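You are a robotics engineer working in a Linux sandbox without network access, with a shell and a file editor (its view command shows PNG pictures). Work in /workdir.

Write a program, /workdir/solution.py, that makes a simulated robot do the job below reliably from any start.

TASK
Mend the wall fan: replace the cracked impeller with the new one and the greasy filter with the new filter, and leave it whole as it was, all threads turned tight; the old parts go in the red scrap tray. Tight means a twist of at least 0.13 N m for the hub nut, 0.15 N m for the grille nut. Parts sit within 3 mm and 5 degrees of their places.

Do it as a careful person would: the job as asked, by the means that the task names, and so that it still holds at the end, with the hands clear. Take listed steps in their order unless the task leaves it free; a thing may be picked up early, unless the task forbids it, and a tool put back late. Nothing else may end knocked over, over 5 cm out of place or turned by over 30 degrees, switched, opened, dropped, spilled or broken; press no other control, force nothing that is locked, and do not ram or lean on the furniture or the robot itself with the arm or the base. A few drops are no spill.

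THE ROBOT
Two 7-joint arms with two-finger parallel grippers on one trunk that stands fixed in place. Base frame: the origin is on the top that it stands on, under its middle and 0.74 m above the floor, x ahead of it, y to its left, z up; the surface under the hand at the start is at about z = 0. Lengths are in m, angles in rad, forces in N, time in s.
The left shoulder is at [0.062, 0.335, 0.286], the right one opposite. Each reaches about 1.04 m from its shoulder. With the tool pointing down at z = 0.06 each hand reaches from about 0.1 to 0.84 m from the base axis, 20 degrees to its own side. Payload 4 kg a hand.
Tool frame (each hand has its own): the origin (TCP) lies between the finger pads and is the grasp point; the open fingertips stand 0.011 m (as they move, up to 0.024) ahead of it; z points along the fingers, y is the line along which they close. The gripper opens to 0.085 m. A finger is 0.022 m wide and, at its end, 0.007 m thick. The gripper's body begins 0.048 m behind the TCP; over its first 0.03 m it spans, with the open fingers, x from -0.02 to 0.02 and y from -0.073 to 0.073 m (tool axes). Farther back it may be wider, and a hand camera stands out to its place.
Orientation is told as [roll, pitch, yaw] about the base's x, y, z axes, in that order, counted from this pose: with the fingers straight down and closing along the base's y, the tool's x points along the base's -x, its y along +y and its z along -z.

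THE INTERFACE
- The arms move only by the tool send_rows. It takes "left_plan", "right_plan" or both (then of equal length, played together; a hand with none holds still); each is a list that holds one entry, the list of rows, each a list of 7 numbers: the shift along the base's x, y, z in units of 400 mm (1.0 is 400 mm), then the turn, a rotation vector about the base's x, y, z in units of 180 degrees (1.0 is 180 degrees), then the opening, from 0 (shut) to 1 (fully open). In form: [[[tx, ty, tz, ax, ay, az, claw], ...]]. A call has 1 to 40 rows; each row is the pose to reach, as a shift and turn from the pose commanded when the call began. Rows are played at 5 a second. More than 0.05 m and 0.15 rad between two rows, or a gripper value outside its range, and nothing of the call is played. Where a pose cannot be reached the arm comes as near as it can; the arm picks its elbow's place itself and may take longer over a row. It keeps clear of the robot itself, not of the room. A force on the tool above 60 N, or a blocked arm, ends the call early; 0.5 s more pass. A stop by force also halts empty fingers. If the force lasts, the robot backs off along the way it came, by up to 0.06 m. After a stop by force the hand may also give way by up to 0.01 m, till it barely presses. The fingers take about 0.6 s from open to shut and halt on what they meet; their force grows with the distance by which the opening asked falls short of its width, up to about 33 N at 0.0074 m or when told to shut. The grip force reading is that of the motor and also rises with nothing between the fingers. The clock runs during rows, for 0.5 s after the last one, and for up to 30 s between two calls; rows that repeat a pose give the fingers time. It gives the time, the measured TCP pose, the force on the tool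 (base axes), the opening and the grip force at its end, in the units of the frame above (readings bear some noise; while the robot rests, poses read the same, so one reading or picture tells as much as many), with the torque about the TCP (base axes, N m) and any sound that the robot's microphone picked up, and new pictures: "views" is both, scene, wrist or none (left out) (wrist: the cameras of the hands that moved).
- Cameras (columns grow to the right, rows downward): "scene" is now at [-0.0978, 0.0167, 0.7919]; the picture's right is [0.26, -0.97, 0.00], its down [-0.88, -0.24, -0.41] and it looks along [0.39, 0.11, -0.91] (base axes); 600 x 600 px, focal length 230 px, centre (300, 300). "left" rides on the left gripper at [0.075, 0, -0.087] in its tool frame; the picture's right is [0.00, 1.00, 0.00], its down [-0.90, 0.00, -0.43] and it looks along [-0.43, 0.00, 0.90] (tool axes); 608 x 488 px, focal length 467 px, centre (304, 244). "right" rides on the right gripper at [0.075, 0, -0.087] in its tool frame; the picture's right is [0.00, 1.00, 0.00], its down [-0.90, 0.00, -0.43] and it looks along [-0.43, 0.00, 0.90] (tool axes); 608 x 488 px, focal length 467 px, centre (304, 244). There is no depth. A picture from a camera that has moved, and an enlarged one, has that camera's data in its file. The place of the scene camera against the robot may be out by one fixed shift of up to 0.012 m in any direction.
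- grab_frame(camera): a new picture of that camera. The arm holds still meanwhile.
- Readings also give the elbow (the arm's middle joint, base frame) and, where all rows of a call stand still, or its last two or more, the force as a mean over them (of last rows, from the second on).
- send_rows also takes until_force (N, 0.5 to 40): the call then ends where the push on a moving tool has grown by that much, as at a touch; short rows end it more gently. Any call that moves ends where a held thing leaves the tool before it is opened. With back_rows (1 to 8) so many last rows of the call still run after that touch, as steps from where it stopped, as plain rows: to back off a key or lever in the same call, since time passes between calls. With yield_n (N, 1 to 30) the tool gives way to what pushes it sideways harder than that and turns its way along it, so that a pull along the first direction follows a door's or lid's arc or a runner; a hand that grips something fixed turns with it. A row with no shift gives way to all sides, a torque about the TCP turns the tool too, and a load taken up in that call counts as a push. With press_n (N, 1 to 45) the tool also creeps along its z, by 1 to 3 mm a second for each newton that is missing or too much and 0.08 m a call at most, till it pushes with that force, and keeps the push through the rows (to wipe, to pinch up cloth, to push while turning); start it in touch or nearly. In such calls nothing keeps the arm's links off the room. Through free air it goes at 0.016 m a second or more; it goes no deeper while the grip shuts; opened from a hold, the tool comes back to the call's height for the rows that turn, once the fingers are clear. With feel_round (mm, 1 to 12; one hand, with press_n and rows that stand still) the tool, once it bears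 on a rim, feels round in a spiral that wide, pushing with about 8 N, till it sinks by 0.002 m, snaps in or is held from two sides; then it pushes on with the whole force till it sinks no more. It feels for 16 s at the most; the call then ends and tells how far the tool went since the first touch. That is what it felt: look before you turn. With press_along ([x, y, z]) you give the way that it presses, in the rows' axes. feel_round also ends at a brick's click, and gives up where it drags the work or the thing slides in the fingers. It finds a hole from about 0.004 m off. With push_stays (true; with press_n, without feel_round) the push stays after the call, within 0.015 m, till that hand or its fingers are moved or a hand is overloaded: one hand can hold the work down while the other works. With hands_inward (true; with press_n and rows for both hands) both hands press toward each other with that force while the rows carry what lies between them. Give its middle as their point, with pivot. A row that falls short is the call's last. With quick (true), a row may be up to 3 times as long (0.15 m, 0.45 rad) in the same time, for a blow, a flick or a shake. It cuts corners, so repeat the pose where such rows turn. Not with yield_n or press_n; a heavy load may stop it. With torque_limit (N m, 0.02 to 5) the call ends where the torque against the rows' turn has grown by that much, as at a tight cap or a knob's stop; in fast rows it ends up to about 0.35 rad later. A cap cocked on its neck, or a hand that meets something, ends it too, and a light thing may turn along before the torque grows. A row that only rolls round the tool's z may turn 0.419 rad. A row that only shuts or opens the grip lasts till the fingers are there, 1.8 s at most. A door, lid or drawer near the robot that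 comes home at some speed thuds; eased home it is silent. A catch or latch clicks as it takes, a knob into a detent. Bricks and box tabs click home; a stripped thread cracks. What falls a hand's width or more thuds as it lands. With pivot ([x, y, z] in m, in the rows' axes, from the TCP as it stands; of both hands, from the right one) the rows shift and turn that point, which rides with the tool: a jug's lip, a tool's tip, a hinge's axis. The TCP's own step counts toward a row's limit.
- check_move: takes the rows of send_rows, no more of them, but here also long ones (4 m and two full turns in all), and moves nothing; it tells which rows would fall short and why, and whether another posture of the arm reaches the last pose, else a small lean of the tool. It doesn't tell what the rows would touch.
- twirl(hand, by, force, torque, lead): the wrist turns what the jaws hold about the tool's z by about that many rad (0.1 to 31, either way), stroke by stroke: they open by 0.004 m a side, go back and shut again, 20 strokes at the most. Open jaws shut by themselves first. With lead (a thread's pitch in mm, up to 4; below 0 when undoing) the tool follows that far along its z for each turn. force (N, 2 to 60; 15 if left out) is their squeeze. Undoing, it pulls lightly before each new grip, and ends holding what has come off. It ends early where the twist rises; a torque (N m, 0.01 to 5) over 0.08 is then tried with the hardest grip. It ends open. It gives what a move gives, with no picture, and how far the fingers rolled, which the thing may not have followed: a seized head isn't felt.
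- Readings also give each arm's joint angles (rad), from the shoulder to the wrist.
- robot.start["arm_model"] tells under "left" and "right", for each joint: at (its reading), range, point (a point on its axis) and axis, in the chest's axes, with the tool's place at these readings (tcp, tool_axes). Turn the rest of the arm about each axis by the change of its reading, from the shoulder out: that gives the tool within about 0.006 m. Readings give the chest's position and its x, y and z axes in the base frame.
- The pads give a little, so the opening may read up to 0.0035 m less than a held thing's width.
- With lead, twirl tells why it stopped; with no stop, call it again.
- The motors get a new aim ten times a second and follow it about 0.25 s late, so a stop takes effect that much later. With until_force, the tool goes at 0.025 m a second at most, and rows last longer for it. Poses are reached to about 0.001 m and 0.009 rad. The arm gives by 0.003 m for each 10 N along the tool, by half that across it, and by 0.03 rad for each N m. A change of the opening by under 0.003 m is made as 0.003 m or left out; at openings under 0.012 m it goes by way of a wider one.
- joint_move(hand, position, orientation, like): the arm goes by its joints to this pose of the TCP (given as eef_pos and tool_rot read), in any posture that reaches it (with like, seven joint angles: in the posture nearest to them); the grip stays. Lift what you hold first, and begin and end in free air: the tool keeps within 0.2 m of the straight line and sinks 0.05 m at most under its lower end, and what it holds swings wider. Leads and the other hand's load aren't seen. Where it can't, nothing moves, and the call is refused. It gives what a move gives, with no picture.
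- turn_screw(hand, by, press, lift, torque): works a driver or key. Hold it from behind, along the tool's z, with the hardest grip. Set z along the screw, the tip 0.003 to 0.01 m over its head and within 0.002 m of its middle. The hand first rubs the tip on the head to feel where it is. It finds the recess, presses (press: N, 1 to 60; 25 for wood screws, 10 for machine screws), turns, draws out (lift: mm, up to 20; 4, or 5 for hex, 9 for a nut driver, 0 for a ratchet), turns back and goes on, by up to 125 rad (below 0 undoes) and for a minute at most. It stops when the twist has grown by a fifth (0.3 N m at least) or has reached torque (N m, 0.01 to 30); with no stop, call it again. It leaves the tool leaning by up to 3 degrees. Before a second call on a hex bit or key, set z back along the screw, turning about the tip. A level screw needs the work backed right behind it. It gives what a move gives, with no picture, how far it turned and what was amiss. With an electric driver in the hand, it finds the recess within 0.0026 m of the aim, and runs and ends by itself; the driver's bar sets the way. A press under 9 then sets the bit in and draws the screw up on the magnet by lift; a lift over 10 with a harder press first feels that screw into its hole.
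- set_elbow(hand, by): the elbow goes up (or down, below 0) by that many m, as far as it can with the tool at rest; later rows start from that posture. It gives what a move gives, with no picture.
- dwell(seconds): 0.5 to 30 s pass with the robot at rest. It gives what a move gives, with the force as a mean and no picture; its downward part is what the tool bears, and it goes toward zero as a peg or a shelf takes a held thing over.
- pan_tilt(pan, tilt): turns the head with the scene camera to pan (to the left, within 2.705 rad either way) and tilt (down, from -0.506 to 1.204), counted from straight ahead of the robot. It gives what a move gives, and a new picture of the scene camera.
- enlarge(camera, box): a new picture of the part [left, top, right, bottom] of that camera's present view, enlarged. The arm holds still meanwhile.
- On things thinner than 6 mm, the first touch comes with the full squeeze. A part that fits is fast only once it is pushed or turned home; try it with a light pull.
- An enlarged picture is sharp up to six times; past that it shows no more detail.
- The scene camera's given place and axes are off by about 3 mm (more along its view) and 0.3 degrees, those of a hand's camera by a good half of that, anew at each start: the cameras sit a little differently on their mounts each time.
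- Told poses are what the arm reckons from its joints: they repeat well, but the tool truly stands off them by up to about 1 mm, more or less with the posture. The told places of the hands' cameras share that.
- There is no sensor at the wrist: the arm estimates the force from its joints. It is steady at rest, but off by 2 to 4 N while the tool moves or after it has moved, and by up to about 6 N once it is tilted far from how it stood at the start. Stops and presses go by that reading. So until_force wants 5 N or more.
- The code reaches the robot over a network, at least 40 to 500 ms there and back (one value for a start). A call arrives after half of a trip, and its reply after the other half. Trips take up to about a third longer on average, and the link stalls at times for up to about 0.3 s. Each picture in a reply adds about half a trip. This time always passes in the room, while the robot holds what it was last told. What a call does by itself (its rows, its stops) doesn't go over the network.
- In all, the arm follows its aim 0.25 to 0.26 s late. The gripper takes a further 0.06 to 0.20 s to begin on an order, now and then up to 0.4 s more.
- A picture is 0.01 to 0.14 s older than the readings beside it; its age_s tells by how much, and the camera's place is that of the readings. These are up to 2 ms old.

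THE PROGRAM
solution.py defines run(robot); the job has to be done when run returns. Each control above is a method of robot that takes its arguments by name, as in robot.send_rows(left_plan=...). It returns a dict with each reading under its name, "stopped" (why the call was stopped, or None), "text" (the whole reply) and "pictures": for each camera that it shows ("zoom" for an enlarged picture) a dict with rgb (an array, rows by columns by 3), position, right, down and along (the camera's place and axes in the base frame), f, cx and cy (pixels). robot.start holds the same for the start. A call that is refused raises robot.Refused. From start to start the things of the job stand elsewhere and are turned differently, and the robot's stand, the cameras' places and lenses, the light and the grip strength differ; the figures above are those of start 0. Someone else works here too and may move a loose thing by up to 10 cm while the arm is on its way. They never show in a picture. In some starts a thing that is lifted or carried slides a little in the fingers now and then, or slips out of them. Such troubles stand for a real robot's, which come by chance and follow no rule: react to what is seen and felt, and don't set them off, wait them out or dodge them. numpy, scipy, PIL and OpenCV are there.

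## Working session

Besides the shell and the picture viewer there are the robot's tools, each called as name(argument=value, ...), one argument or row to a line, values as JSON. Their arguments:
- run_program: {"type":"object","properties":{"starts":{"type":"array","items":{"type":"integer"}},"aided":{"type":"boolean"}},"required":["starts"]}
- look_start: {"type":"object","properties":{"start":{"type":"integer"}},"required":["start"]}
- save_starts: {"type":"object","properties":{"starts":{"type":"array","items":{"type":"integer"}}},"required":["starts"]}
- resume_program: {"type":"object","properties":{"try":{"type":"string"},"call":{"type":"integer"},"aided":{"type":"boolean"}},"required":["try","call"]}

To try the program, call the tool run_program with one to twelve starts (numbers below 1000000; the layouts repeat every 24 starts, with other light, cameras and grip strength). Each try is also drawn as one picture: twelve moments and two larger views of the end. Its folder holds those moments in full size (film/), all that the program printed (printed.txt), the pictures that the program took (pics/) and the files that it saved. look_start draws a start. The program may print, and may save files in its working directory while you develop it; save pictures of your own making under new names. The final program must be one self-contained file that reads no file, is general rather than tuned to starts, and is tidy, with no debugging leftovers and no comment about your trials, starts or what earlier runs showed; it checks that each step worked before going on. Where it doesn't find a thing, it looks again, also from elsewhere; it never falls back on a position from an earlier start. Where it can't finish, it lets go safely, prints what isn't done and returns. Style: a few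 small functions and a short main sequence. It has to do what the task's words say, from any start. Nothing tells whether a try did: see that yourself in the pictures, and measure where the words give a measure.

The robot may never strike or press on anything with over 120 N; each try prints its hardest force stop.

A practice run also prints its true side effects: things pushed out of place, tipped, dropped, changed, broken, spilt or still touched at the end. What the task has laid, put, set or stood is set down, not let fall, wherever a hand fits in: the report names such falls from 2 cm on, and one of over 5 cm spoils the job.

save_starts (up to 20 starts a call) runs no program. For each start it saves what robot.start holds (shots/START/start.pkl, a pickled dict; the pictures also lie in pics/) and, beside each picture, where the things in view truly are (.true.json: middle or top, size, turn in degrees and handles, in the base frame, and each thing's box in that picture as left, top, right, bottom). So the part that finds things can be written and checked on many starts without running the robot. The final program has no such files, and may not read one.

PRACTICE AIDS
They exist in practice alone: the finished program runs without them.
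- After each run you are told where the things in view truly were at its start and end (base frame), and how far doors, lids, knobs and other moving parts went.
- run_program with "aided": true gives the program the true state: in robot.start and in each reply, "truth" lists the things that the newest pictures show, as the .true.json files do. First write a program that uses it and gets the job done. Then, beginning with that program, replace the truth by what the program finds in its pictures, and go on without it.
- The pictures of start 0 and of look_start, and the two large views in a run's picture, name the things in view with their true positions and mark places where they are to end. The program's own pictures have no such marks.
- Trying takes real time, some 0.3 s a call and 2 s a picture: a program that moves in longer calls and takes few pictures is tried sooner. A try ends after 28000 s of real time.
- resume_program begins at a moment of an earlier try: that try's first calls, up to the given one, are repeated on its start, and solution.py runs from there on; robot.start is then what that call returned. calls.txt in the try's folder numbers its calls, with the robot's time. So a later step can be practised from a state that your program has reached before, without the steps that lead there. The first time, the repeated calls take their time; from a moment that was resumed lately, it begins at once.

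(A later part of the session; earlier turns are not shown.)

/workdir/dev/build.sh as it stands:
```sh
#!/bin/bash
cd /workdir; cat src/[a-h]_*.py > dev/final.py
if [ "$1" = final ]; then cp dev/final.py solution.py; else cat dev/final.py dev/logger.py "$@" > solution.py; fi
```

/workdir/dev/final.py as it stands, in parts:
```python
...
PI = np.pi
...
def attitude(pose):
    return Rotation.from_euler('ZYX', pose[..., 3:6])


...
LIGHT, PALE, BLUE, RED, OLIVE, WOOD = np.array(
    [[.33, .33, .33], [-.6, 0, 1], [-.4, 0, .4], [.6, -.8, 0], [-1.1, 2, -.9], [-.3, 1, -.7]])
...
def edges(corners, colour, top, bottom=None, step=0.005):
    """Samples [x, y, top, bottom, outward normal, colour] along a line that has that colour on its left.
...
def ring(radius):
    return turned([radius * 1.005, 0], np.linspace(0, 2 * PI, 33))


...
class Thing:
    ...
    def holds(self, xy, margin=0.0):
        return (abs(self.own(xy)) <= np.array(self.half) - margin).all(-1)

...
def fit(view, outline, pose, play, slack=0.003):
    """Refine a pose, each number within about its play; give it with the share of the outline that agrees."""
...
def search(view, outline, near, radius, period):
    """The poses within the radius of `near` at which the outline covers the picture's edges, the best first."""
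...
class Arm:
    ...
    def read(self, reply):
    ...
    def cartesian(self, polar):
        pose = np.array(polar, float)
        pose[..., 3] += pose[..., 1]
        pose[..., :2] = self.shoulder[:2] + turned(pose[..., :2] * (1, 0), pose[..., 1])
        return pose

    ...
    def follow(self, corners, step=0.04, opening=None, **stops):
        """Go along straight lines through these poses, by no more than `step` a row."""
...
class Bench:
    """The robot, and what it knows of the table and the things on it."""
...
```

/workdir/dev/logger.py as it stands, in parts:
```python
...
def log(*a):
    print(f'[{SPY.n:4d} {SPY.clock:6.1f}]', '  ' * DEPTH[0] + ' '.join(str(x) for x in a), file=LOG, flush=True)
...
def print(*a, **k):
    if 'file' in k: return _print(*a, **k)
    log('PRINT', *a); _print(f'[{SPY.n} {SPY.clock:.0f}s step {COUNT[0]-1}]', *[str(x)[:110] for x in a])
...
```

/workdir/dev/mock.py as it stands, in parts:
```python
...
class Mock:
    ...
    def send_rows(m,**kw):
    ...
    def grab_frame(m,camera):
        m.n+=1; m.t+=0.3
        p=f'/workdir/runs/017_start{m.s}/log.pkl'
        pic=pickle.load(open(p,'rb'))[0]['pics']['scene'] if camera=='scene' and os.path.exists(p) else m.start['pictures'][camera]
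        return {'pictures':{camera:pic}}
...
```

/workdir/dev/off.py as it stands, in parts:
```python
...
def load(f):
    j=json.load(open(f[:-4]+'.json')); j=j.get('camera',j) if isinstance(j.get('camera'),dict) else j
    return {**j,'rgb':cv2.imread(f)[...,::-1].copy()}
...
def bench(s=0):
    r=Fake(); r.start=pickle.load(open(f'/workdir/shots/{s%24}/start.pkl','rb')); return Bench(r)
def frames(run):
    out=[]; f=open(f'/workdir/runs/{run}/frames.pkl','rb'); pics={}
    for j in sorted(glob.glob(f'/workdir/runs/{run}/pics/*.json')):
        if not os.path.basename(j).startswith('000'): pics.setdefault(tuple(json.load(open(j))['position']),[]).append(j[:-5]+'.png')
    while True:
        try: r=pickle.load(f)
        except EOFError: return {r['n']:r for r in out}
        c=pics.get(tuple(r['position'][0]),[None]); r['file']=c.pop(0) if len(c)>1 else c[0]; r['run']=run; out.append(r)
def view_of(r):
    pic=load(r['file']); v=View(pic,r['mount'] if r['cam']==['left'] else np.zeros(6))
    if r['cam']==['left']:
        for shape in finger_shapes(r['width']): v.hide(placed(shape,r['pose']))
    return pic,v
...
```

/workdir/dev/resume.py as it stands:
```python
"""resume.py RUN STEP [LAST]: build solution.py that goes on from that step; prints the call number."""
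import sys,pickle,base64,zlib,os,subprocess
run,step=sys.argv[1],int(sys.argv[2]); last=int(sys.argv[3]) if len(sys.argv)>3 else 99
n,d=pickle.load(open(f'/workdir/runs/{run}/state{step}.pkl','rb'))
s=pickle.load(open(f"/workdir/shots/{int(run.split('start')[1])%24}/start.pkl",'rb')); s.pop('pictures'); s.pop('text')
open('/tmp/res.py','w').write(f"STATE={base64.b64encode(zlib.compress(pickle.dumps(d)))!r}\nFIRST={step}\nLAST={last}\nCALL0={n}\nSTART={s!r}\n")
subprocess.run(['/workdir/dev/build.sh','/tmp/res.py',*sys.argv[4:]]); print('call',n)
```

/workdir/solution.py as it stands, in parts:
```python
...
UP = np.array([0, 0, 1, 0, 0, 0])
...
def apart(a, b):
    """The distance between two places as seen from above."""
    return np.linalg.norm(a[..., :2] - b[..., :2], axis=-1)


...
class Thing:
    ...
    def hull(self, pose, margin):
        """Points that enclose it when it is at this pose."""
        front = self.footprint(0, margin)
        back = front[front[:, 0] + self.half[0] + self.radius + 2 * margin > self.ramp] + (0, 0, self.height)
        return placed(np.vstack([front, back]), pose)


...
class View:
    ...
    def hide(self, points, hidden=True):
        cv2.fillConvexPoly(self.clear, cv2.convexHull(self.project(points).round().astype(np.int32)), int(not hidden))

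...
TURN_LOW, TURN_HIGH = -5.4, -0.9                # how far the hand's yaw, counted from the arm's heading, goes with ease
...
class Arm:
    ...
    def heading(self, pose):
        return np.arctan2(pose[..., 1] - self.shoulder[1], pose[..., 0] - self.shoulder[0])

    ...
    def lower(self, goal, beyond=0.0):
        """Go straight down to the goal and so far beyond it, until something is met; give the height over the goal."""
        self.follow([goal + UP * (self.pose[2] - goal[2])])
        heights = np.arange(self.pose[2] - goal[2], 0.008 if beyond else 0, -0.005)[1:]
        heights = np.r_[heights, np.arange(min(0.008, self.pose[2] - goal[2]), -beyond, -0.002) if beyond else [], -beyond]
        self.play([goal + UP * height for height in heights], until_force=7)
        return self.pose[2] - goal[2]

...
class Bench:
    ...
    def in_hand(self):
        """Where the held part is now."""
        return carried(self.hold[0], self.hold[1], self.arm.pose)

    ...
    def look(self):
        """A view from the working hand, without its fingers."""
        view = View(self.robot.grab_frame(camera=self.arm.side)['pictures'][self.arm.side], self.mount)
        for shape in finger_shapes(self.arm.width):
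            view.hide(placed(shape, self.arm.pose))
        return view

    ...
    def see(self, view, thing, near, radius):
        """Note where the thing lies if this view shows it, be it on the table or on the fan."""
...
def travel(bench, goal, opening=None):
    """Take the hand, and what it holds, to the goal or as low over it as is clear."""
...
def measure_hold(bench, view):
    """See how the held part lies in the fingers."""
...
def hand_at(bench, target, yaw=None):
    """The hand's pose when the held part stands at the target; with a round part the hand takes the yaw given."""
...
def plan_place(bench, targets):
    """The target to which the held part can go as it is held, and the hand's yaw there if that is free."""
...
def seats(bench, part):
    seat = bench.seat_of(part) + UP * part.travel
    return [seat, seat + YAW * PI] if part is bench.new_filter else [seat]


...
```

View /tmp/a.png

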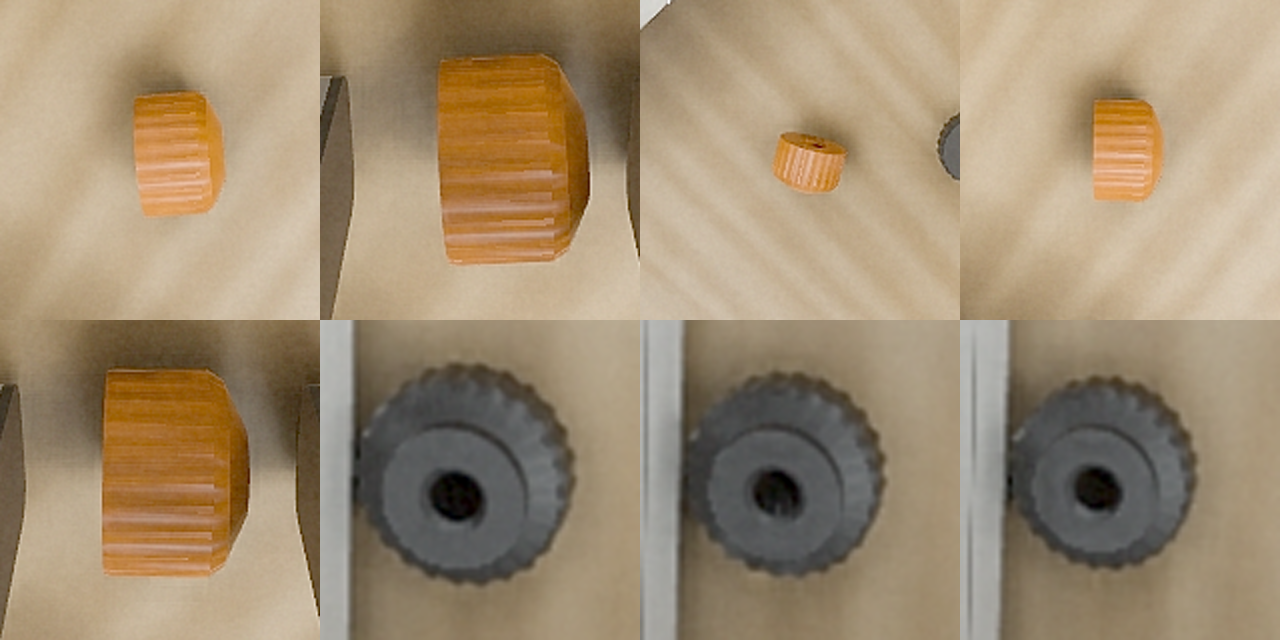

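```bash
cd /workdir; tail -12 runs/033_start30/log.txt | cut -c1-230; echo; head -8 runs/033_start32/log.txt | cut -c1-330; echo; grep -B12 -A12 'PRINT Trouble' runs/033_start42/log.txt | cut -c1-190 | grep -v 'joint'
```

```text
[ 347 1074.9] ===== 11 stand_aside
[ 347 1074.9] > stand_aside 
[ 347 1074.9]   > travel  (-106.6 620.3 330.0 | -1.042 0.000 0.000)
[ 348 1076.4]     . send_ left_=3 (174.7 82.2 92.0 | 1.025 -0.002 -0.002) f [0.3, -1.1, -0.6] tz -0.02 w 0.0176 el [ 0.98  0.34 -0.19  2.36  0.14  0.46  0.83] 
[ 349 1079.8]     . send_ left_=13 (245.5 323.6 163.2 | 2.437 -0.002 -0.004) f [0.2, -1.1, -1.0] tz 0.02 w 0.0176 el [ 0.3  -0.07  0.26  2.48  0.03  0.74  0.63] 
[ 350 1082.7]     . send_ left_=11 (156.6 492.9 149.4 | -2.454 0.000 0.005) f [1.7, 0.3, -1.2] tz -0.03 w 0.0176 el [-0.26 -0.04  0.78  2.51  0.04  0.66  0.33] 
[ 351 1084.8]     . joint  (156.9 492.7 149.2 | -2.458 0.000 0.005) f [1.3, 0.4, -1.0] tz -0.04 w 0.0176 el [-0.45 -0.03  0.59  2.5   0.02  0.66  0.35] 
[ 352 1087.3]     . joint  (156.2 492.5 149.2 | -2.458 0.000 0.005) f [1.6, -0.8, -0.2] tz -0.02 w 0.0176 el [-0.77 -0.02  0.28  2.5   0.    0.66  0.36] 
[ 353 1091.2]     . send_ left_=15 (-106.2 620.2 350.1 | -1.039 -0.002 0.000) f [0.5, -0.3, -0.5] tz 0.04 w 0.0176 el [-1.28  0.05  0.87  1.68 -0.04  1.43  0.06] 
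[ 354 1093.1]     . joint  (-106.2 620.3 350.1 | -1.040 -0.002 0.002) f [0.4, -0.1, -0.8] tz -0.09 w 0.0176 el [-1.6   0.05  0.53  1.68 -0.03  1.43  0.03] 
[ 355 1095.1]     . joint  (-106.2 620.3 349.9 | -1.040 -0.003 0.002) f [0.4, -0.3, 0.5] tz -0.06 w 0.0176 el [-1.97  0.05  0.14  1.66 -0.01  1.43  0.  ] 
[ 355 1095.1] PRINT Not done: tighten the hub nut; fit the new filter; fit the grille; tighten the first grille nut; tighten the second grille nut; put the fan back

[   0    0.0] ===== 0 survey
[   1    1.5] . send_ right=16 (450.3 83.4 431.6 | 0.002 -0.007 0.005) f [-1.5, 0.3, -0.1] tz -0.17 w 0.0853 el [ 0.82  0.76  0.03  0.32 -0.02  2.06  2.34] right hand out of reach, approached as far as the arm can: row 4 (row 4: joint 6 at its end (1 is at the shoulder); short by 0.012 m and 0.0 rad)
[   1    1.5] PRINT Trouble: the arm fell short of a pose
[   1    1.5] > let_go 
[   2    2.4]   . send_ left_=1 (385.5 495.1 393.5 | -0.002 0.000 -0.002) f [0.0, 0.0, -0.1] tz -0.04 w 0.0853 el [-0.03  0.12  0.52  1.46 -0.06  1.57 -2.59] 
[   3    3.4]   . send_ left_=1 (385.8 494.9 413.5 | -0.002 0.000 0.000) f [-1.5, -0.2, -0.2] tz -0.08 w 0.0853 el [-0.03  0.12  0.52  1.4  -0.06  1.64 -2.59] 
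[   4    4.9]   . joint  (385.8 495.0 413.2 | -0.002 0.000 -0.002) f [-1.3, 0.7, 0.6] tz -0.17 w 0.0853 el [-0.22  0.12  0.3   1.4  -0.04  1.63 -2.62] 
[   5    6.5]   . joint  (385.7 495.0 413.0 | -0.002 0.000 -0.002) f [-0.9, 0.7, 0.7] tz -0.19 w 0.0853 el [-0.39  0.12  0.1   1.39 -0.01  1.63 -2.65] 

[ 342 1126.3]       . send_ left_=1 (220.2 113.8 116.8 | 2.513 -0.002 0.002) f [-1.1, 0.6, 0.4] tz -0.02 w 0.0404 el [ 0.92  0.25 -0.    2.34 -0.    0.56 -0.3 ] 
[ 343 1130.4]       . send_ left_=18 until=7 (219.6 114.6 28.0 | 2.513 -0.002 0.000) f [-1.3, -1.3, -0.7] tz -0.04 w 0.0404 el [ 0.93  0.54 -0.    2.43  0.    0.17 -0.3 ] 
[ 343 1130.4]       < lower goal (219.6 114.0 7.6 | -3.770 0.000 0.000) height 0.4 0.0s
[ 344 1130.4]       < spot grille nut z0.001 r0.005 [0.0] None 0.0s
[ 345 1131.8]       . send_ left_=3 (219.4 114.0 117.9 | 2.513 0.002 0.002) f [0.0, -0.5, -0.8] tz -0.08 w 0.0404 el [ 0.92  0.24 -0.01  2.34  0.    0.56 -0.3 ] 
[ 345 1131.8]       > travel  (219.6 114.0 97.6 | -3.770 0.000 0.000) 0.06
[ 346 1133.2]         . send_ left_=1 (219.3 114.2 117.4 | 2.513 0.000 0.002) f [0.8, -0.6, -0.6] tz -0.09 w 0.0604 el [ 0.92  0.25 -0.01  2.34  0.    0.56 -0.3 ] 
[ 346 1133.2]       > find  grille nut
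[ 347 1133.2]         < spot grille nut z0.000 r0.120 [1.0, 0.0, 0.0, 0.0] (153.3 126.1 -0.9 | -1.467 0.000 0.000) ERR (-0.7 -0.9 -0.9) yaw -0.0 tilt 0 0.0s
[ 347 1133.2]       ! approach Trouble('there is no way to grip the grille nut')
[ 347 1133.2]     ! pick Trouble('there is no way to grip the grille nut')
[ 347 1133.2]   ! fetch Trouble('there is no way to grip the grille nut')
[ 347 1133.2] PRINT Trouble: there is no way to grip the grille nut
[ 347 1133.2] > let_go 
[ 348 1134.3]   . send_ left_=1 (219.3 114.4 117.3 | 2.513 0.000 0.002) f [-2.2, -0.8, -0.6] tz -0.13 w 0.0724 el [ 0.92  0.25 -0.01  2.34  0.    0.56 -0.3 ] 
[ 349 1135.6]   . send_ left_=2 (219.1 114.3 190.4 | 2.513 0.002 0.002) f [-0.7, 0.2, 0.3] tz -0.15 w 0.0724 el [ 0.91  0.07 -0.02  2.21  0.    0.86 -0.3 ] 
[ 349 1135.6] > fetch  grille nut
[ 349 1135.6]   > pick  grille nut 
[ 349 1135.6]     > approach  grille nut 
[ 349 1135.6]       > travel  (153.3 126.1 96.4 | -3.974 -0.080 0.000) 0.06
[ 350 1138.0]         . send_ left_=4 (154.9 124.8 116.0 | 2.306 -0.082 -0.004) f [-1.5, -1.3, -0.9] tz -0.23 w 0.0604 el [ 1.    0.23 -0.12  2.39  0.02  0.61 -0.3 ] 
[ 350 1138.0]       > find  grille nut
[ 351 1138.0]         < spot grille nut z0.000 r0.120 [1.0, 0.0, 0.0, 0.0] (154.2 125.9 0.9 | -1.467 0.000 0.000) ERR (0.2 -1.1 0.9) yaw -0.0 tilt 0 0.0s
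[ 352 1139.8]       . send_ left_=1 (155.0 124.9 115.9 | 2.314 -0.082 -0.004) f [-1.2, -1.3, -1.1] tz -0.21 w 0.0404 el [ 1.    0.23 -0.12  2.39  0.01  0.61 -0.3 ] 
[ 353 1140.6]       . send_ left_=1 (155.0 124.8 115.8 | 2.314 -0.077 0.008) f [-2.2, 0.3, 1.0] tz -0.14 w 0.0404 el [ 0.98  0.22 -0.13  2.4  -0.    0.6  -0.28] 
```

```bash
cd /workdir; cat > dev/slides.py <<'E'
import re,glob,sys,numpy as np,collections
R=collections.defaultdict(list)
for f in sorted(sum([glob.glob(f'/workdir/runs/{a}_*/log.txt') for a in sys.argv[1:]],[])):
    first=None
    for l in open(f):
        if '> take_hold' in l: first=None
        m=re.search(r'\[\s*(\d+).*< measure_hold ([a-z ]+) \[(.*?)\] \((.*?)\|(.*?)\).* off \((.*?)\)',l)
        if m:
            o=np.array(m[6].split(),float); a=np.array(m[5].split(),float)
            if first is None: first=o
            else: R[m[2]].append((np.linalg.norm(o-first),(o-first).round(1),f.split('/')[-2],m[1],m[3],a[1:]))
for k,v in R.items():
    v.sort(key=lambda x:-x[0]); print(k,len(v),'pct',np.percentile([x[0] for x in v],[50,75,90]).round(2))
    for x in v[:10 if 'nut' in k else 4]: print('    ',*x[1:])
E
python3 dev/slides.py 028 031 033
```

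```text
fan 63 pct [0.66 0.91 1.27]
     [ 0.8 -9.2 -0.4] 033_start38 26 0.58, 0.49 [0.023 0.093]
     [-2.  -1.3 -0.5] 031_start9 474 0.86, 0.86 [-0.001  0.005]
     [-0.7  1.3  0. ] 028_start5 25 0.87, 0.87 [-0.007 -0.003]
     [-1.2  0.7 -0.2] 031_start18 442 0.93, 0.93 [-0.004  0.003]
grille nut 155 pct [1.33 1.93 2.49]
     [ 3.2 -0.5 -2.5] 031_start19 389 1.0, 1.0 [-0.002 -0.002]
     [ 3.  -0.7 -2.3] 031_start19 377 1.0, 1.0 [ 0.003 -0.005]
     [ 2.8 -0.8 -2.3] 031_start19 383 1.0, 1.0 [-0.005  0.   ]
     [ 1.4 -1.6 -2.5] 033_start31 435 1.0, 1.0 [-0.001  0.006]
     [ 2.6 -0.9  1.7] 033_start38 89 0.0, 1.0 [0. 0.]
     [ 2.3 -0.8 -2.1] 031_start19 371 1.0, 1.0 [-0.001 -0.004]
     [ 2.5 -0.8 -1.6] 031_start7 396 1.0, 1.0 [-0.001  0.004]
     [ 1.5  1.2 -2.1] 031_start17 424 1.0, 1.0 [-0.003  0.002]
     [ 2.6  0.1 -0.9] 031_start18 353 1.0, 1.0 [0.003 0.005]
     [ 2.6 -0.5 -0.6] 031_start18 398 0.92, 0.78 [-0.003  0.003]
grille 70 pct [0.78 1.13 1.88]
     [ 1.5 -0.1 -7.8] 031_start17 357 0.83, 0.84 [-0.006 -0.   ]
     [-0.4  0.  -6.6] 028_start5 324 0.86, 0.35 [0.003 0.   ]
     [-4.9 -0.2 -0.6] 028_start9 169 0.94, 0.71 [-0.163  0.003]
     [ 0.1 -0.1 -3.5] 031_start19 133 0.89, 0.89 [-0.  0.]
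greasy filter 35 pct [0.81 1.43 2.4 ]
     [ 0.1  0.  -5.1] 031_start19 152 1.0, 1.0 [ 0.003 -0.006]
     [ 0.8  0.8 -4.1] 033_start41 168 0.98, 0.98 [0.005 0.01 ]
     [ 0.7  0.3 -3.7] 031_start13 154 0.99, 0.99 [-0.004  0.001]
     [ 0.7 -0.3 -2.6] 033_start25 163 1.0, 1.0 [-0.003  0.004]
hub nut 69 pct [1.36 1.75 2.11]
     [-2.6  0.2 -0.1] 031_start16 205 1.0, 1.0 [0.004 0.001]
     [ 0.9 -1.5  1.6] 031_start19 274 1.0, 1.0 [0.006 0.   ]
     [-2.   0.4 -0.8] 028_start9 250 1.0, 1.0 [ 0.005 -0.001]
     [ 1.5  1.4 -0.6] 033_start33 209 1.0, 1.0 [-0.007  0.001]
     [-1.6 -1.4 -0.2] 033_start33 279 1.0, 1.0 [ 0.004 -0.001]
     [-1.8  1.1 -0.3] 031_start17 285 1.0, 1.0 [ 0.001 -0.003]
     [-1.1  1.8  0.1] 033_start38 292 1.0, 1.0 [-0.001 -0.004]
     [ 1.1 -1.8  0. ] 028_start3 192 1.0, 1.0 [ 0.005 -0.005]
     [-1.9 -0.8  0.4] 031_start14 288 1.0, 1.0 [0.    0.001]
     [-2.  -0.5  0.1] 031_start13 261 1.0, 1.0 [-0.     0.002]
cracked impeller 39 pct [0.79 1.09 1.87]
     [-4.9  0.7  0.3] 028_start11 208 0.79, 0.79 [-0.082  0.216]
     [-4.5 -0.7  0.7] 028_start11 234 0.78, 0.78 [-0.08   0.205]
     [-0.7  1.1 -3.8] 031_start9 254 0.93, 0.94 [ 0.004 -0.013]
     [-1.7 -1.6  1.1] 033_start30 246 0.93, 0.93 [0.001 0.008]
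new impeller 46 pct [0.72 1.02 1.32]
     [ 0.3  0.5 -3.1] 033_start26 257 0.87, 0.87 [0.007 0.005]
     [-1.2 -0.8 -0.9] 028_start5 238 0.83, 0.83 [ 0.    -0.005]
     [-1.5 -0.2 -0.3] 028_start9 294 0.83, 0.83 [-0.002  0.004]
     [ 1.3  0.  -0.8] 031_start16 254 0.86, 0.86 [-0.     0.007]
new filter 40 pct [1.01 1.54 2.74]
     [-0.4 -1.4 -6. ] 028_start9 343 0.68, 1.0 [-0.007 -0.001]
     [-0.1 -0.1 -5.4] 028_start4 295 0.99, 0.99 [-0.033 -0.005]
     [-0.3 -0.5 -4.2] 028_start10 330 1.0, 1.0 [0.006 0.004]
     [-0.4  0.7 -3.9] 028_start12 318 1.0, 1.0 [0.011 0.002]
```

```bash
cd /workdir; cat > /tmp/t.py <<'E'
exec(open('/workdir/dev/off.py').read())
for run in ('031_start19','033_start33','031_start7'):
    F=frames(run); A=[]
    for n,r in F.items():
        if r['cam']!=['left']: continue
        j=json.load(open(r['file'][:-4]+'.json')); R=np.array([j[k] for k in('right','down','along')]).T
        A.append(np.r_[1000*attitude(r['pose']).inv().apply(np.array(j['position'])-r['pose'][:3]),1000*(attitude(r['pose']).inv()*Rotation.from_matrix(R)).as_euler('ZYX')])
    A=np.array(A); print(run,A.mean(0).round(1),A.std(0).round(2),abs(A-A.mean(0)).max(0).round(1))
print(j)
E
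python3 /tmp/t.py; grep -A45 '===== 13' runs/031_start19/log.txt | cut -c1-200 | grep -E 'measure|lower|send'| tail -22
```

```text
031_start19 [ -74.8    0.3  107.7 1571.1   -0.5 2696.9] [0.55 0.46 0.16 0.76 0.87 0.89] [1.6 1.2 0.6 2.9 2.1 1.9]
033_start33 [ -74.9   -0.2  107.6 1570.3   -0.  2696.5] [0.46 0.53 0.21 0.77 1.08 1.03] [0.9 1.1 0.7 1.8 4.9 3.3]
031_start7 [ -74.8    0.3  107.6 1571.3   -0.2 2697.3] [0.49 0.44 0.2  0.69 1.04 0.9 ] [1.3 1.2 0.6 2.  2.2 2.4]
{'position': [0.3817, 0.1701, 0.3088], 'right': [-0.4576, -0.8892, -0.0002], 'down': [-0.8029, 0.4131, 0.4297], 'along': [-0.3819, 0.1968, -0.9029], 'f': 467.0, 'cx': 304.0, 'cy': 244.0, 'age_s': 0.027}
[ 359 1117.3]       . send_ left_=1 (241.5 136.1 28.5 | 2.950 0.005 -0.005) f [-1.7, 0.0, 0.2] tz 0.04 w 0.0269 el [ 0.83  0.53  0.01  2.44  0.    0.16 -0.63] 
[ 360 1117.3]       < measure_hold grille nut [0.78, 0.0] (241.5 136.1 1.0 | -0.861 0.000 0.000) ERR (1.5 0.1 1.0) yaw -0.0 tilt 0 off (0.1 0.1 -7.5) 0.0s
[ 361 1118.6]       . send_ left_=3 until=10 (241.7 135.5 40.3 | 2.950 0.005 -0.005) f [-1.9, 0.1, -2.7] tz 0.0 w 0.0269 el [ 0.83  0.49  0.01  2.44  0.    0.21 -0.63] 
[ 361 1118.6] > lower_into_seat  grille nut
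[ 362 1119.7]     . send_ left_=2 (241.8 136.6 92.2 | 2.950 0.005 -0.003) f [-1.4, -0.3, -3.5] tz -0.02 w 0.0269 el [ 0.83  0.31  0.02  2.38  0.    0.44 -0.63] 
[ 363 1124.0]     . send_ left_=19 (296.4 262.6 166.9 | -1.204 0.003 -0.005) f [-2.1, -1.7, -1.7] tz 0.08 w 0.0269 el [ 0.62  0.07  0.37  2.32 -0.04  0.76 -2.15] 
[ 365 1125.8]   < measure_hold grille nut [1.0, 1.0] (296.3 260.6 138.0 | 1.268 0.002 0.001) ERR (-0.6 -1.4 0.0) yaw -0.0 tilt 0 off (2.0 -0.8 -8.8) 0.0s
[ 366 1127.1]   . send_ left_=1 (297.1 264.7 166.7 | -1.195 0.003 -0.007) f [-2.1, -1.5, -2.1] tz 0.02 w 0.0269 el [ 0.32  0.08  0.06  2.31 -0.01  0.76 -2.2 ] 
[ 367 1129.6]   . send_ left_=12 until=7 (296.3 264.7 136.8 | -1.201 0.005 -0.003) f [-3.2, 0.2, -0.1] tz -0.04 w 0.0269 el [ 0.32  0.15  0.06  2.37 -0.01  0.63 -2.19] stopped in row 10 (left hand): t
[ 367 1129.6]   < lower goal (296.6 264.8 113.9 | -1.197 0.005 -0.005) height 2.9 0.0s
[ 368 1130.5]   . send_ left_=2 (296.2 264.6 154.1 | -1.201 0.003 -0.001) f [-2.2, -0.1, -3.5] tz 0.05 w 0.0269 el [ 0.33  0.1   0.06  2.34 -0.01  0.7  -2.2 ] 
[ 369 1131.4]     . send_ left_=1 (296.2 264.5 169.7 | -1.201 0.003 -0.001) f [-2.6, -0.8, -2.5] tz -0.08 w 0.0269 el [ 0.33  0.07  0.06  2.31 -0.    0.77 -2.2 ] 
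[ 370 1132.1]     . send_ left_=1 (297.3 265.1 169.7 | -1.201 0.003 -0.001) f [-3.1, -0.6, -1.7] tz -0.07 w 0.0269 el [ 0.33  0.07  0.07  2.31 -0.    0.77 -2.2 ] 
[ 371 1132.1]   < measure_hold grille nut [1.0, 1.0] (297.4 262.7 140.1 | 1.271 -0.001 -0.004) ERR (-0.6 -1.3 -0.9) yaw 0.0 tilt 0 off (2.4 -0.7 -9.6) 0.0s
[ 372 1133.5]   . send_ left_=1 (296.6 265.5 169.5 | -1.192 0.006 -0.012) f [-2.4, -0.8, -2.1] tz -0.03 w 0.0269 el [ 0.32  0.07  0.07  2.3  -0.01  0.78 -2.19] 
[ 373 1136.3]   . send_ left_=13 until=7 (296.5 265.0 136.9 | -1.201 0.014 -0.002) f [-2.2, -0.3, -1.7] tz 0.0 w 0.0269 el [ 0.33  0.15  0.06  2.37  0.    0.63 -2.21] stopped in row 11 (left hand): th
[ 373 1136.3]   < lower goal (296.5 265.6 114.7 | -1.197 0.005 -0.005) height 2.2 0.0s
[ 374 1137.2]   . send_ left_=2 (296.2 265.4 154.8 | -1.201 0.014 -0.002) f [-1.1, 0.8, -3.3] tz -0.06 w 0.0269 el [ 0.33  0.1   0.06  2.34  0.    0.71 -2.21] 
[ 375 1138.1]     . send_ left_=1 (296.0 265.2 170.2 | -1.201 0.014 -0.002) f [-1.7, 0.5, -2.9] tz -0.04 w 0.0269 el [ 0.34  0.07  0.06  2.31  0.01  0.78 -2.22] 
[ 376 1138.8]     . send_ left_=1 (297.1 265.6 170.6 | -1.196 0.000 -0.003) f [-2.2, 0.7, -2.2] tz 0.0 w 0.0269 el [ 0.32  0.06  0.07  2.31 -0.01  0.77 -2.19] 
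[ 377 1138.8]   < measure_hold grille nut [1.0, 1.0] (297.6 262.5 140.8 | 1.276 0.003 -0.005) ERR (0.6 -1.5 -1.2) yaw -0.0 tilt 0 off (3.1 -0.6 -9.8) 0.0s
[ 378 1140.2]   . send_ left_=1 (296.8 266.6 170.6 | -1.196 0.000 -0.003) f [-2.0, 0.2, -2.3] tz -0.01 w 0.0269 el [ 0.32  0.06  0.07  2.31 -0.01  0.77 -2.19] 
```

```bash
cd /workdir; grep -l feel_round dev/*.py; cat > dev/heights.py <<'E'
import re,glob,sys,numpy as np,collections
R=collections.defaultdict(list)
for f in sorted(sum([glob.glob(f'/workdir/runs/{a}_*/log.txt') for a in sys.argv[1:]],[])):
    part=None
    for l in open(f):
        m=re.search(r'> lower_into_seat\s+([a-z ]+)',l)
        if m: part=m[1].strip(); R[part].append([])
        if part and re.search(r'> (release|start_thread|let_go)',l): part=None
        m=re.search(r'< lower goal.*height (\S+)',l)
        if m and part: R[part][-1].append(float(m[1]))
for k,v in R.items():
    v=[x for x in v if x]
    print(k,len(v),'last',np.percentile([x[-1] for x in v],[0,5,25,50,75,95,100]).round(1),'multi',[x for x in v if len(x)>1])
E
python3 dev/heights.py 028 031 033; cat > /tmp/t.py <<'E'
import re,glob,numpy as np
# reading at the end of a move against the goal
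E
grep -h 'left_=1 ' runs/031_start19/log.txt | head -0
```

```text
new impeller 35 last [-0.6 -0.3  0.1  0.3  0.5  0.6  0.8] multi []
hub nut 34 last [-0.2  0.1  0.3  0.5  0.8  1.   1.2] multi []
new filter 34 last [-1.1  0.2  0.6  0.8  1.   1.1  1.2] multi [[5.1, 0.8], [5.1, 1.1], [6.9, 0.6], [6.1, 1.1]]
grille 34 last [-0.5 -0.2  0.   0.3  0.5  1.1  1.8] multi []
grille nut 68 last [-1.9 -1.5 -1.  -0.8 -0.6 -0.2  2. ] multi [[3.0, -0.7], [3.0, -0.8], [2.6, -0.6], [3.0, -0.5], [2.9, 2.2, 3.3, 2.5, -1.6], [2.4, -1.5], [2.4, 2.0], [3.0, -1.1], [3.4, -0.8], [2.3, -0.8]]
```

```bash
cd /workdir; cat > /tmp/e15.py <<'E'

def run(robot):
    b = Bench(robot); arm = b.arm
    arm.follow([arm.cartesian([0.3, 0.9, 0.25, -1.2, 0, 0])])
    rng = np.random.default_rng(1)
    def cam():
        p = robot.grab_frame(camera='left')['pictures']['left']
        R = np.array([p[k] for k in ('right', 'down', 'along')]).T
        own = Rotation.from_euler('ZYX', [PI / 2, 0, 2.697]).as_matrix()
        A = R @ own.T
        return np.array(p['position']) - A @ np.array([-0.075, 0, 0.087])
    cmd = cam(); out = []
    for k in range(24):
        d = rng.normal(0, 0.002, 3) * (1, 1, 0) + (0, 0, (0, -0.03, 0.03)[k % 3])
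        n = 6 if k % 3 else 1
        rep = robot.send_rows(left_plan=[[[*(d * (i + 1) / n / 0.4), 0, 0, 0, 1] for i in range(n)]], **({'until_force': 7} if k % 3 == 1 else {}))
        cmd = cmd + d
        r1 = np.array(rep['left_eef_pos']); c1 = cam()
        r2 = np.array(robot.dwell(seconds=1)['left_eef_pos']); c2 = cam()
        out.append(np.r_[r1 - cmd, c1 - cmd, r2 - cmd, c2 - cmd] * 1000)
    out = np.array(out); np.set_printoptions(precision=2, suppress=True, linewidth=200)
    print(out[:9]); print('mean', out.mean(0)); print('sd', out.std(0))
E
cat dev/final.py /tmp/e15.py > solution.py
```

```text
(no output)
```

run_program(
  starts=[3],
  aided=true,
)

```text
start 3: the program ran to its end; ended at 86 s after 98 calls; force stops 0; side effects: none; picture: runs/035_start3/film.png
truly, at the start (base frame, m): fan housing middle [0.141, 0.156, 0.055], turned -96.0 degrees; new impeller middle [0.337, 0.191, 0.012], turned 75.0 degrees; new filter middle [0.254, -0.167, 0.011], turned -129.0 degrees; fan grille middle [0.141, 0.156, 0.097], turned -96.0 degrees; grille nut middle [0.148, 0.23, 0.107], turned -96.0 degrees; grille nut middle [0.133, 0.083, 0.107], turned -96.0 degrees; greasy filter middle [0.141, 0.156, 0.083], turned -96.0 degrees; red scrap tray top [0.26, 0.44, 0.004], turned -90.0 degrees; leaflet middle [0.541, 0.167, 0.133], turned -88.0 degrees; red scrap tray middle [0.26, 0.44, 0.013], turned -90.0 degrees
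truly, at the end (base frame, m): fan housing middle [0.141, 0.156, 0.055], turned -96.0 degrees; new impeller middle [0.337, 0.191, 0.012], turned 75.0 degrees; new filter middle [0.254, -0.167, 0.011], turned -129.0 degrees; fan grille middle [0.141, 0.156, 0.097], turned -96.0 degrees; grille nut middle [0.148, 0.23, 0.107], turned -96.0 degrees; grille nut middle [0.133, 0.083, 0.107], turned -96.0 degrees; greasy filter middle [0.141, 0.156, 0.083], turned -96.0 degrees; red scrap tray top [0.26, 0.44, 0.004], turned -90.0 degrees; red scrap tray middle [0.26, 0.44, 0.013], turned -90.0 degrees; leaflet middle [0.541, 0.167, 0.133], turned -88.0 degrees
[[-0.16 -1.23 -0.85  0.11 -0.61 -0.37 -0.06 -1.23 -0.85  0.09 -0.51 -0.39]
 [-0.65 -1.44 -0.55 -0.87 -0.73 -0.04 -0.35 -1.44 -0.25 -0.62 -0.71  0.19]
 [ 0.52 -1.8  -0.65  0.29 -0.86 -0.18  0.22 -1.8  -0.85  0.16 -0.87 -0.3 ]
 [-0.37 -1.86 -0.85 -0.43 -0.93 -0.3  -0.37 -1.86 -0.85 -0.43 -0.93 -0.3 ]
 [-0.19 -1.13 -0.85 -0.41 -0.24  0.07  0.01 -1.03 -0.45 -0.16 -0.22  0.3 ]
 [ 0.01 -1.41 -0.05 -0.41 -0.58  0.43 -0.29 -1.41 -0.35 -0.55 -0.6   0.3 ]
 [ 0.47 -1.29 -0.55  0.11 -0.45  0.11  0.57 -1.19 -0.55  0.21 -0.35  0.1 ]
 [-0.28 -1.28 -0.85 -0.27 -0.45  0.17  0.02 -1.18 -0.55 -0.16 -0.35  0.29]
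 [ 0.25 -1.21  0.05 -0.19 -0.38  0.72  0.05 -1.11 -0.25 -0.22 -0.39  0.5 ]]
mean [-0.13 -1.29 -0.41 -0.31 -0.39  0.22 -0.13 -1.28 -0.42 -0.3  -0.37  0.21]
sd [0.32 0.25 0.3  0.27 0.29 0.32 0.27 0.26 0.2  0.25 0.28 0.27]
```

```bash
cd /workdir; cat > /tmp/e16.py <<'E'
def lower_into_seat(bench, part):
    arm = bench.arm
    target, yaw = plan_place(bench, seats(bench, part))
    yaw = arm.heading(target) + TURN_HIGH
    for nudge in [(0, 0), (.002, 0), (0, -.0025), (-.002, .002), (0, .0008), (.003, .002), (0, 0)]:
        travel(bench, hand_at(bench, seats(bench, part)[0], yaw) + UP * (0.14 - target[2]))
        view = bench.look(); measure_hold(bench, view); view.hide(part.hull(bench.in_hand(), 0.002))
        bench.see(view, bench.fan, bench.fan.pose, 0.11)
        goal = hand_at(bench, seats(bench, part)[0] + np.r_[nudge, 0, 0, 0, 0], yaw)
        h = arm.lower(goal, 0.006); t0 = SPY.clock
        rep = bench.robot.send_rows(left_plan=[[[0, 0, 0, 0, 0, 0, 0]] * 3], press_n=8, feel_round=4)
        arm.read(rep); bench.look()
        _print(nudge, f'h {h*1000:.1f} ->', fm((arm.pose - goal)[:3]), f'{SPY.clock - t0:.0f}s', rep['left_wrist_force'], (rep['stopped'] or '')[:170], [l[:150] for l in rep['text'].split('\n') if 'felt' in l or 'feel' in l][:1],
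               [(t['centre'], t['tilt']) for t in SPY.truth if t['name'] in ('grille nut', 'fan housing') and apart(np.array(t['centre']), goal) < 0.08])
        arm.follow([arm.pose + UP * (0.125 - bench.in_hand()[2])], 0.01)
    raise SystemExit
E
python3 dev/resume.py 033_start31 13 13 /tmp/e16.py; sed -i 's/    except Exception:\n        log(traceback/XX/' solution.py; sed -i 's/raise SystemExit/raise ValueError/' solution.py
```

```text
call 374
```

resume_program(
  try="033_start31",
  call=374,
  aided=true,
)

```text
start 31: the program ran to its end; ended at 1301 s after 68 calls; force stops 0; side effects: wf nut1 is still touched; picture: runs/036_start31/film.png
truly, at the start (base frame, m): fan housing middle [0.304, 0.225, 0.055], turned -142.0 degrees; new impeller middle [0.081, 0.121, 0.012], turned 62.0 degrees; new filter middle [0.101, -0.13, 0.011], turned 150.0 degrees; fan grille middle [0.304, 0.225, 0.097], turned -142.0 degrees; grille nut middle [0.363, 0.271, 0.107], turned -142.0 degrees; grille nut middle [0.246, 0.18, 0.107], turned -142.0 degrees; greasy filter middle [0.304, 0.225, 0.083], turned -142.0 degrees; red scrap tray top [0.495, 0.41, 0.004], turned -135.0 degrees; leaflet middle [0.508, 0.092, 0.133], turned -142.0 degrees; red scrap tray middle [0.495, 0.41, 0.013], turned -135.0 degrees
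truly, at the end (base frame, m): fan housing middle [0.274, 0.206, 0.055], turned -145.0 degrees; new filter middle [0.274, 0.206, 0.083], turned -144.0 degrees; fan grille middle [0.275, 0.206, 0.097], turned -145.0 degrees; grille nut middle [0.261, -0.145, 0.008], turned -154.0 degrees; grille nut middle [0.217, 0.164, 0.134], turned -14.0 degrees; cracked impeller middle [0.541, 0.454, 0.016], turned -82.0 degrees; greasy filter middle [0.45, 0.364, 0.015], turned -135.0 degrees; red scrap tray top [0.495, 0.41, 0.004], turned -135.0 degrees; leaflet middle [0.508, 0.092, 0.133], turned -142.0 degrees; red scrap tray middle [0.495, 0.41, 0.013], turned -135.0 degrees
(0, 0) h -0.4 -> (-6.4 1.1 -0.8) 9s [3.4, 1.3, 1.9] stopped in row 3 (left hand): it sank and bears again, or is held from two sides; the commanded pose is now the measured one [] [([0.296, 0.216, 0.055], 0), ([0.236, 0.172, 0.113], 0)]
(0.002, 0) h 4.3 -> (-1.9 -2.0 -1.0) 8s [2.4, -0.3, 1.2] stopped in row 3 (left hand): it sank and bears again, or is held from two sides; the commanded pose is now the measured one [] [([0.293, 0.213, 0.055], 0), ([0.234, 0.169, 0.113], 0)]
(0, -0.0025) h -1.1 -> (-1.9 -0.6 -1.0) 6s [-2.5, -2.3, 2.3] stopped in row 3 (left hand): it sank and bears again, or is held from two sides; the commanded pose is now the measured one [] [([0.288, 0.212, 0.055], 0), ([0.23, 0.167, 0.113], 0)]
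(-0.002, 0.002) h 4.4 -> (1.6 -0.9 -0.5) 3s [3.4, 0.3, 1.9] stopped in row 3 (left hand): it sank and bears again, or is held from two sides; the commanded pose is now the measured one [] [([0.284, 0.209, 0.055], 0), ([0.225, 0.164, 0.113], 0)]
(0, 0.0008) h -0.7 -> (-2.4 -1.1 -1.0) 5s [-2.6, -1.5, 2.8] stopped in row 3 (left hand): it sank and bears again, or is held from two sides; the commanded pose is now the measured one [] [([0.28, 0.208, 0.055], 0), ([0.221, 0.164, 0.113], 0)]
(0.003, 0.002) h 4.1 -> (-3.3 -1.5 -1.0) 5s [3.3, -1.2, 2.1] stopped in row 3 (left hand): it sank and bears again, or is held from two sides; the commanded pose is now the measured one [] [([0.28, 0.208, 0.055], 0), ([0.22, 0.165, 0.113], 0)]
(0, 0) h -0.8 -> (-0.8 0.0 -1.2) 6s [-1.6, -0.9, 1.1] stopped in row 3 (left hand): it sank and bears again, or is held from two sides; the commanded pose is now the measured one [] [([0.276, 0.207, 0.055], 0), ([0.216, 0.164, 0.113], 0)]
all last):
  File "solution.py", line 1287, in run
    try: _run(SPY)
         ~~~~^^^^^
  File "solution.py", line 1175, in run
    while steps and persist(bench, *steps[0][1:]):
                    ~~~~~~~^^^^^^^^^^^^^^^^^^^^^^
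  File "solution.py", line 1263, in persist
    return _persist(bench, step, *parts)
  File "solution.py", line 1150, in persist
    step(bench, *parts)
    ~~~~^^^^^^^^^^^^^^^
  File "solution.py", line 1117, in put_on
    lower_into_seat(bench, part)
    ~~~~~~~~~~~~~~~^^^^^^^^^^^^^
  File "solution.py", line 1310, in lower_into_seat
    raise ValueError
ValueError
```

```bash
cd /workdir; cat > dev/t_hold.py <<'E'
exec(open('/workdir/dev/off.py').read())
import re,collections
b=bench(); TH={t.name:t for t in b.things}; R=collections.defaultdict(list); D=[]
for run in sorted(os.path.basename(d) for a in sys.argv[1:] for d in glob.glob(f'runs/{a}_*')):
    F=frames(run); first=None
    for l in open(f'runs/{run}/log.txt'):
        if '> take_hold' in l: first=None
        m=re.search(r'< measure_hold ([a-z ]+ nut) ',l)
        if not m: continue
        n=int(l[1:5]); r=F[n]; D.append((m[1],run,n,first is None,r)); first=1
pickle.dump(D,open('/tmp/holds.pkl','wb')); print(len(D))
E
python3 dev/t_hold.py 031 033; cat > /tmp/t.py <<'E'
exec(open('/workdir/dev/off.py').read())
import collections
D=pickle.load(open('/tmp/holds.pkl','rb')); b=bench(); TH={t.name:t for t in b.things}
V={'plain':lambda th:th.outline,'bore':lambda th:np.vstack([th.outline,edges(ring(0.0034)[::2],-0.7*LIGHT,0.016)]) if th.name=='grille nut' else th.outline}
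R=collections.defaultdict(list); first={}
for name,run,n,new,r in D:
    pic,v=view_of(r); th=TH[name]; g=r['held'][1]
    for k,f in V.items():
        o=f(th); s=search(v,o,g,0.012,0)[:1] or [g]
        p,q=fit(v,o,s[0],np.array([.01,.01,.005,0,0,0]))
        own=attitude(r['pose']).inv().apply(p[:3]-v.eye)*1000
        if new: first[k]=own; R[name,k,'abs'].append(np.r_[attitude(r['pose']).inv().apply(p[:3]-r['pose'][:3])*1000,q])
        else: R[name,k,'diff'].append(np.r_[own-first[k],q,int(run.split('start')[1]),n])
for k in sorted(R):
    a=np.array(R[k]); print(k,len(a),'median',np.median(a[:,:4],0).round(2),'mad',(1.48*np.median(abs(a-np.median(a,0)),0))[:4].round(2))
    if k[2]=='diff': print('   ',[list(x.round(1)) for x in a[np.argsort(-np.linalg.norm(a[:,:3],axis=1))][:14]].__repr__().replace('np.float64',''))
E
python3 /tmp/t.py
```

```text
301
('grille nut', 'bore', 'abs') 100 median [ 0.76 -0.02 -7.74  0.82] mad [0.96 0.62 0.96 0.07]
('grille nut', 'bore', 'diff') 106 median [ 0.23  0.03 -0.33  0.84] mad [0.54 0.26 0.68 0.08]
    [[(9.2), (0.2), (-16.9), (0.5), (30.0), (140.0)], [(5.2), (-0.2), (-6.0), (0.8), (25.0), (364.0)], [(5.3), (-0.4), (-5.8), (0.8), (25.0), (370.0)], [(-1.8), (-0.2), (3.9), (0.8), (18.0), (398.0)], [(-1.6), (0.1), (3.6), (0.7), (33.0), (117.0)], [(-1.6), (0.4), (3.1), (0.8), (15.0), (410.0)], [(0.7), (-0.3), (3.3), (0.8), (38.0), (89.0)], [(1.2), (0.1), (-1.7), (0.9), (8.0), (418.0)], [(0.9), (0.0), (-1.8), (0.9), (39.0), (424.0)], [(0.5), (0.3), (-1.9), (0.8), (9.0), (388.0)], [(1.1), (0.5), (-1.4), (1.0), (7.0), (443.0)], [(1.3), (0.2), (-1.2), (0.9), (31.0), (435.0)], [(1.3), (-0.1), (-1.3), (0.9), (31.0), (429.0)], [(-1.0), (0.1), (1.5), (0.7), (31.0), (79.0)]]
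('grille nut', 'plain', 'abs') 100 median [ 0.68 -0.08 -7.5   0.94] mad [1.27 0.81 1.12 0.1 ]
('grille nut', 'plain', 'diff') 106 median [ 0.3  -0.   -0.31  1.  ] mad [0.68 0.33 0.79 0.  ]
    [[(18.2), (-6.8), (-15.0), (1.0), (17.0), (424.0)], [(18.0), (-6.9), (-15.0), (1.0), (17.0), (418.0)], [(17.0), (-9.3), (4.9), (0.0), (39.0), (424.0)], [(16.9), (2.1), (-8.5), (1.0), (7.0), (443.0)], [(-13.9), (6.6), (-0.8), (1.0), (38.0), (128.0)], [(14.1), (1.4), (-4.0), (1.0), (31.0), (435.0)], [(13.7), (-1.9), (-4.7), (0.9), (17.0), (377.0)], [(14.0), (1.0), (-4.0), (1.0), (31.0), (429.0)], [(13.2), (-1.1), (-3.2), (1.0), (31.0), (389.0)], [(13.3), (-0.3), (-3.1), (1.0), (42.0), (421.0)], [(-1.2), (9.1), (-10.0), (1.0), (7.0), (119.0)], [(13.1), (0.3), (-1.5), (1.0), (41.0), (363.0)], [(13.0), (-0.4), (-2.4), (1.0), (42.0), (427.0)], [(12.1), (-0.4), (-4.8), (1.0), (9.0), (388.0)]]
('hub nut', 'bore', 'abs') 48 median [ 0.19  0.06 -5.94  1.  ] mad [0.73 0.69 0.47 0.  ]
('hub nut', 'bore', 'diff') 47 median [ 0.01  0.01 -0.09  1.  ] mad [0.59 0.28 0.6  0.  ]
    [[(-14.9), (-0.2), (9.9), (0.0), (21.0), (273.0)], [(-14.3), (1.7), (4.3), (0.0), (25.0), (276.0)], [(-11.4), (-1.7), (-0.5), (0.0), (23.0), (283.0)], [(-0.5), (0.0), (2.5), (1.0), (19.0), (274.0)], [(-1.1), (0.1), (1.1), (1.0), (39.0), (264.0)], [(-1.3), (-0.5), (-0.4), (1.0), (9.0), (299.0)], [(-1.0), (-0.5), (0.7), (1.0), (18.0), (261.0)], [(0.4), (-0.4), (-1.0), (1.0), (25.0), (208.0)], [(0.8), (0.4), (-0.6), (1.0), (8.0), (223.0)], [(0.6), (0.4), (0.8), (1.0), (26.0), (218.0)], [(-0.5), (-0.0), (0.9), (1.0), (15.0), (257.0)], [(0.5), (0.0), (-0.8), (1.0), (18.0), (195.0)], [(-0.8), (-0.0), (0.6), (1.0), (14.0), (288.0)], [(0.2), (-0.1), (-0.9), (1.0), (37.0), (198.0)]]
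('hub nut', 'plain', 'abs') 48 median [ 0.19  0.06 -5.94  1.  ] mad [0.73 0.69 0.47 0.  ]
('hub nut', 'plain', 'diff') 47 median [ 0.01  0.01 -0.09  1.  ] mad [0.59 0.28 0.6  0.  ]
    [[(-14.9), (-0.2), (9.9), (0.0), (21.0), (273.0)], [(-14.3), (1.7), (4.3), (0.0), (25.0), (276.0)], [(-11.4), (-1.7), (-0.5), (0.0), (23.0), (283.0)], [(-0.5), (0.0), (2.5), (1.0), (19.0), (274.0)], [(-1.1), (0.1), (1.1), (1.0), (39.0), (264.0)], [(-1.3), (-0.5), (-0.4), (1.0), (9.0), (299.0)], [(-1.0), (-0.5), (0.7), (1.0), (18.0), (261.0)], [(0.4), (-0.4), (-1.0), (1.0), (25.0), (208.0)], [(0.8), (0.4), (-0.6), (1.0), (8.0), (223.0)], [(0.6), (0.4), (0.8), (1.0), (26.0), (218.0)], [(-0.5), (-0.0), (0.9), (1.0), (15.0), (257.0)], [(0.5), (0.0), (-0.8), (1.0), (18.0), (195.0)], [(-0.8), (-0.0), (0.6), (1.0), (14.0), (288.0)], [(0.2), (-0.1), (-0.9), (1.0), (37.0), (198.0)]]
```

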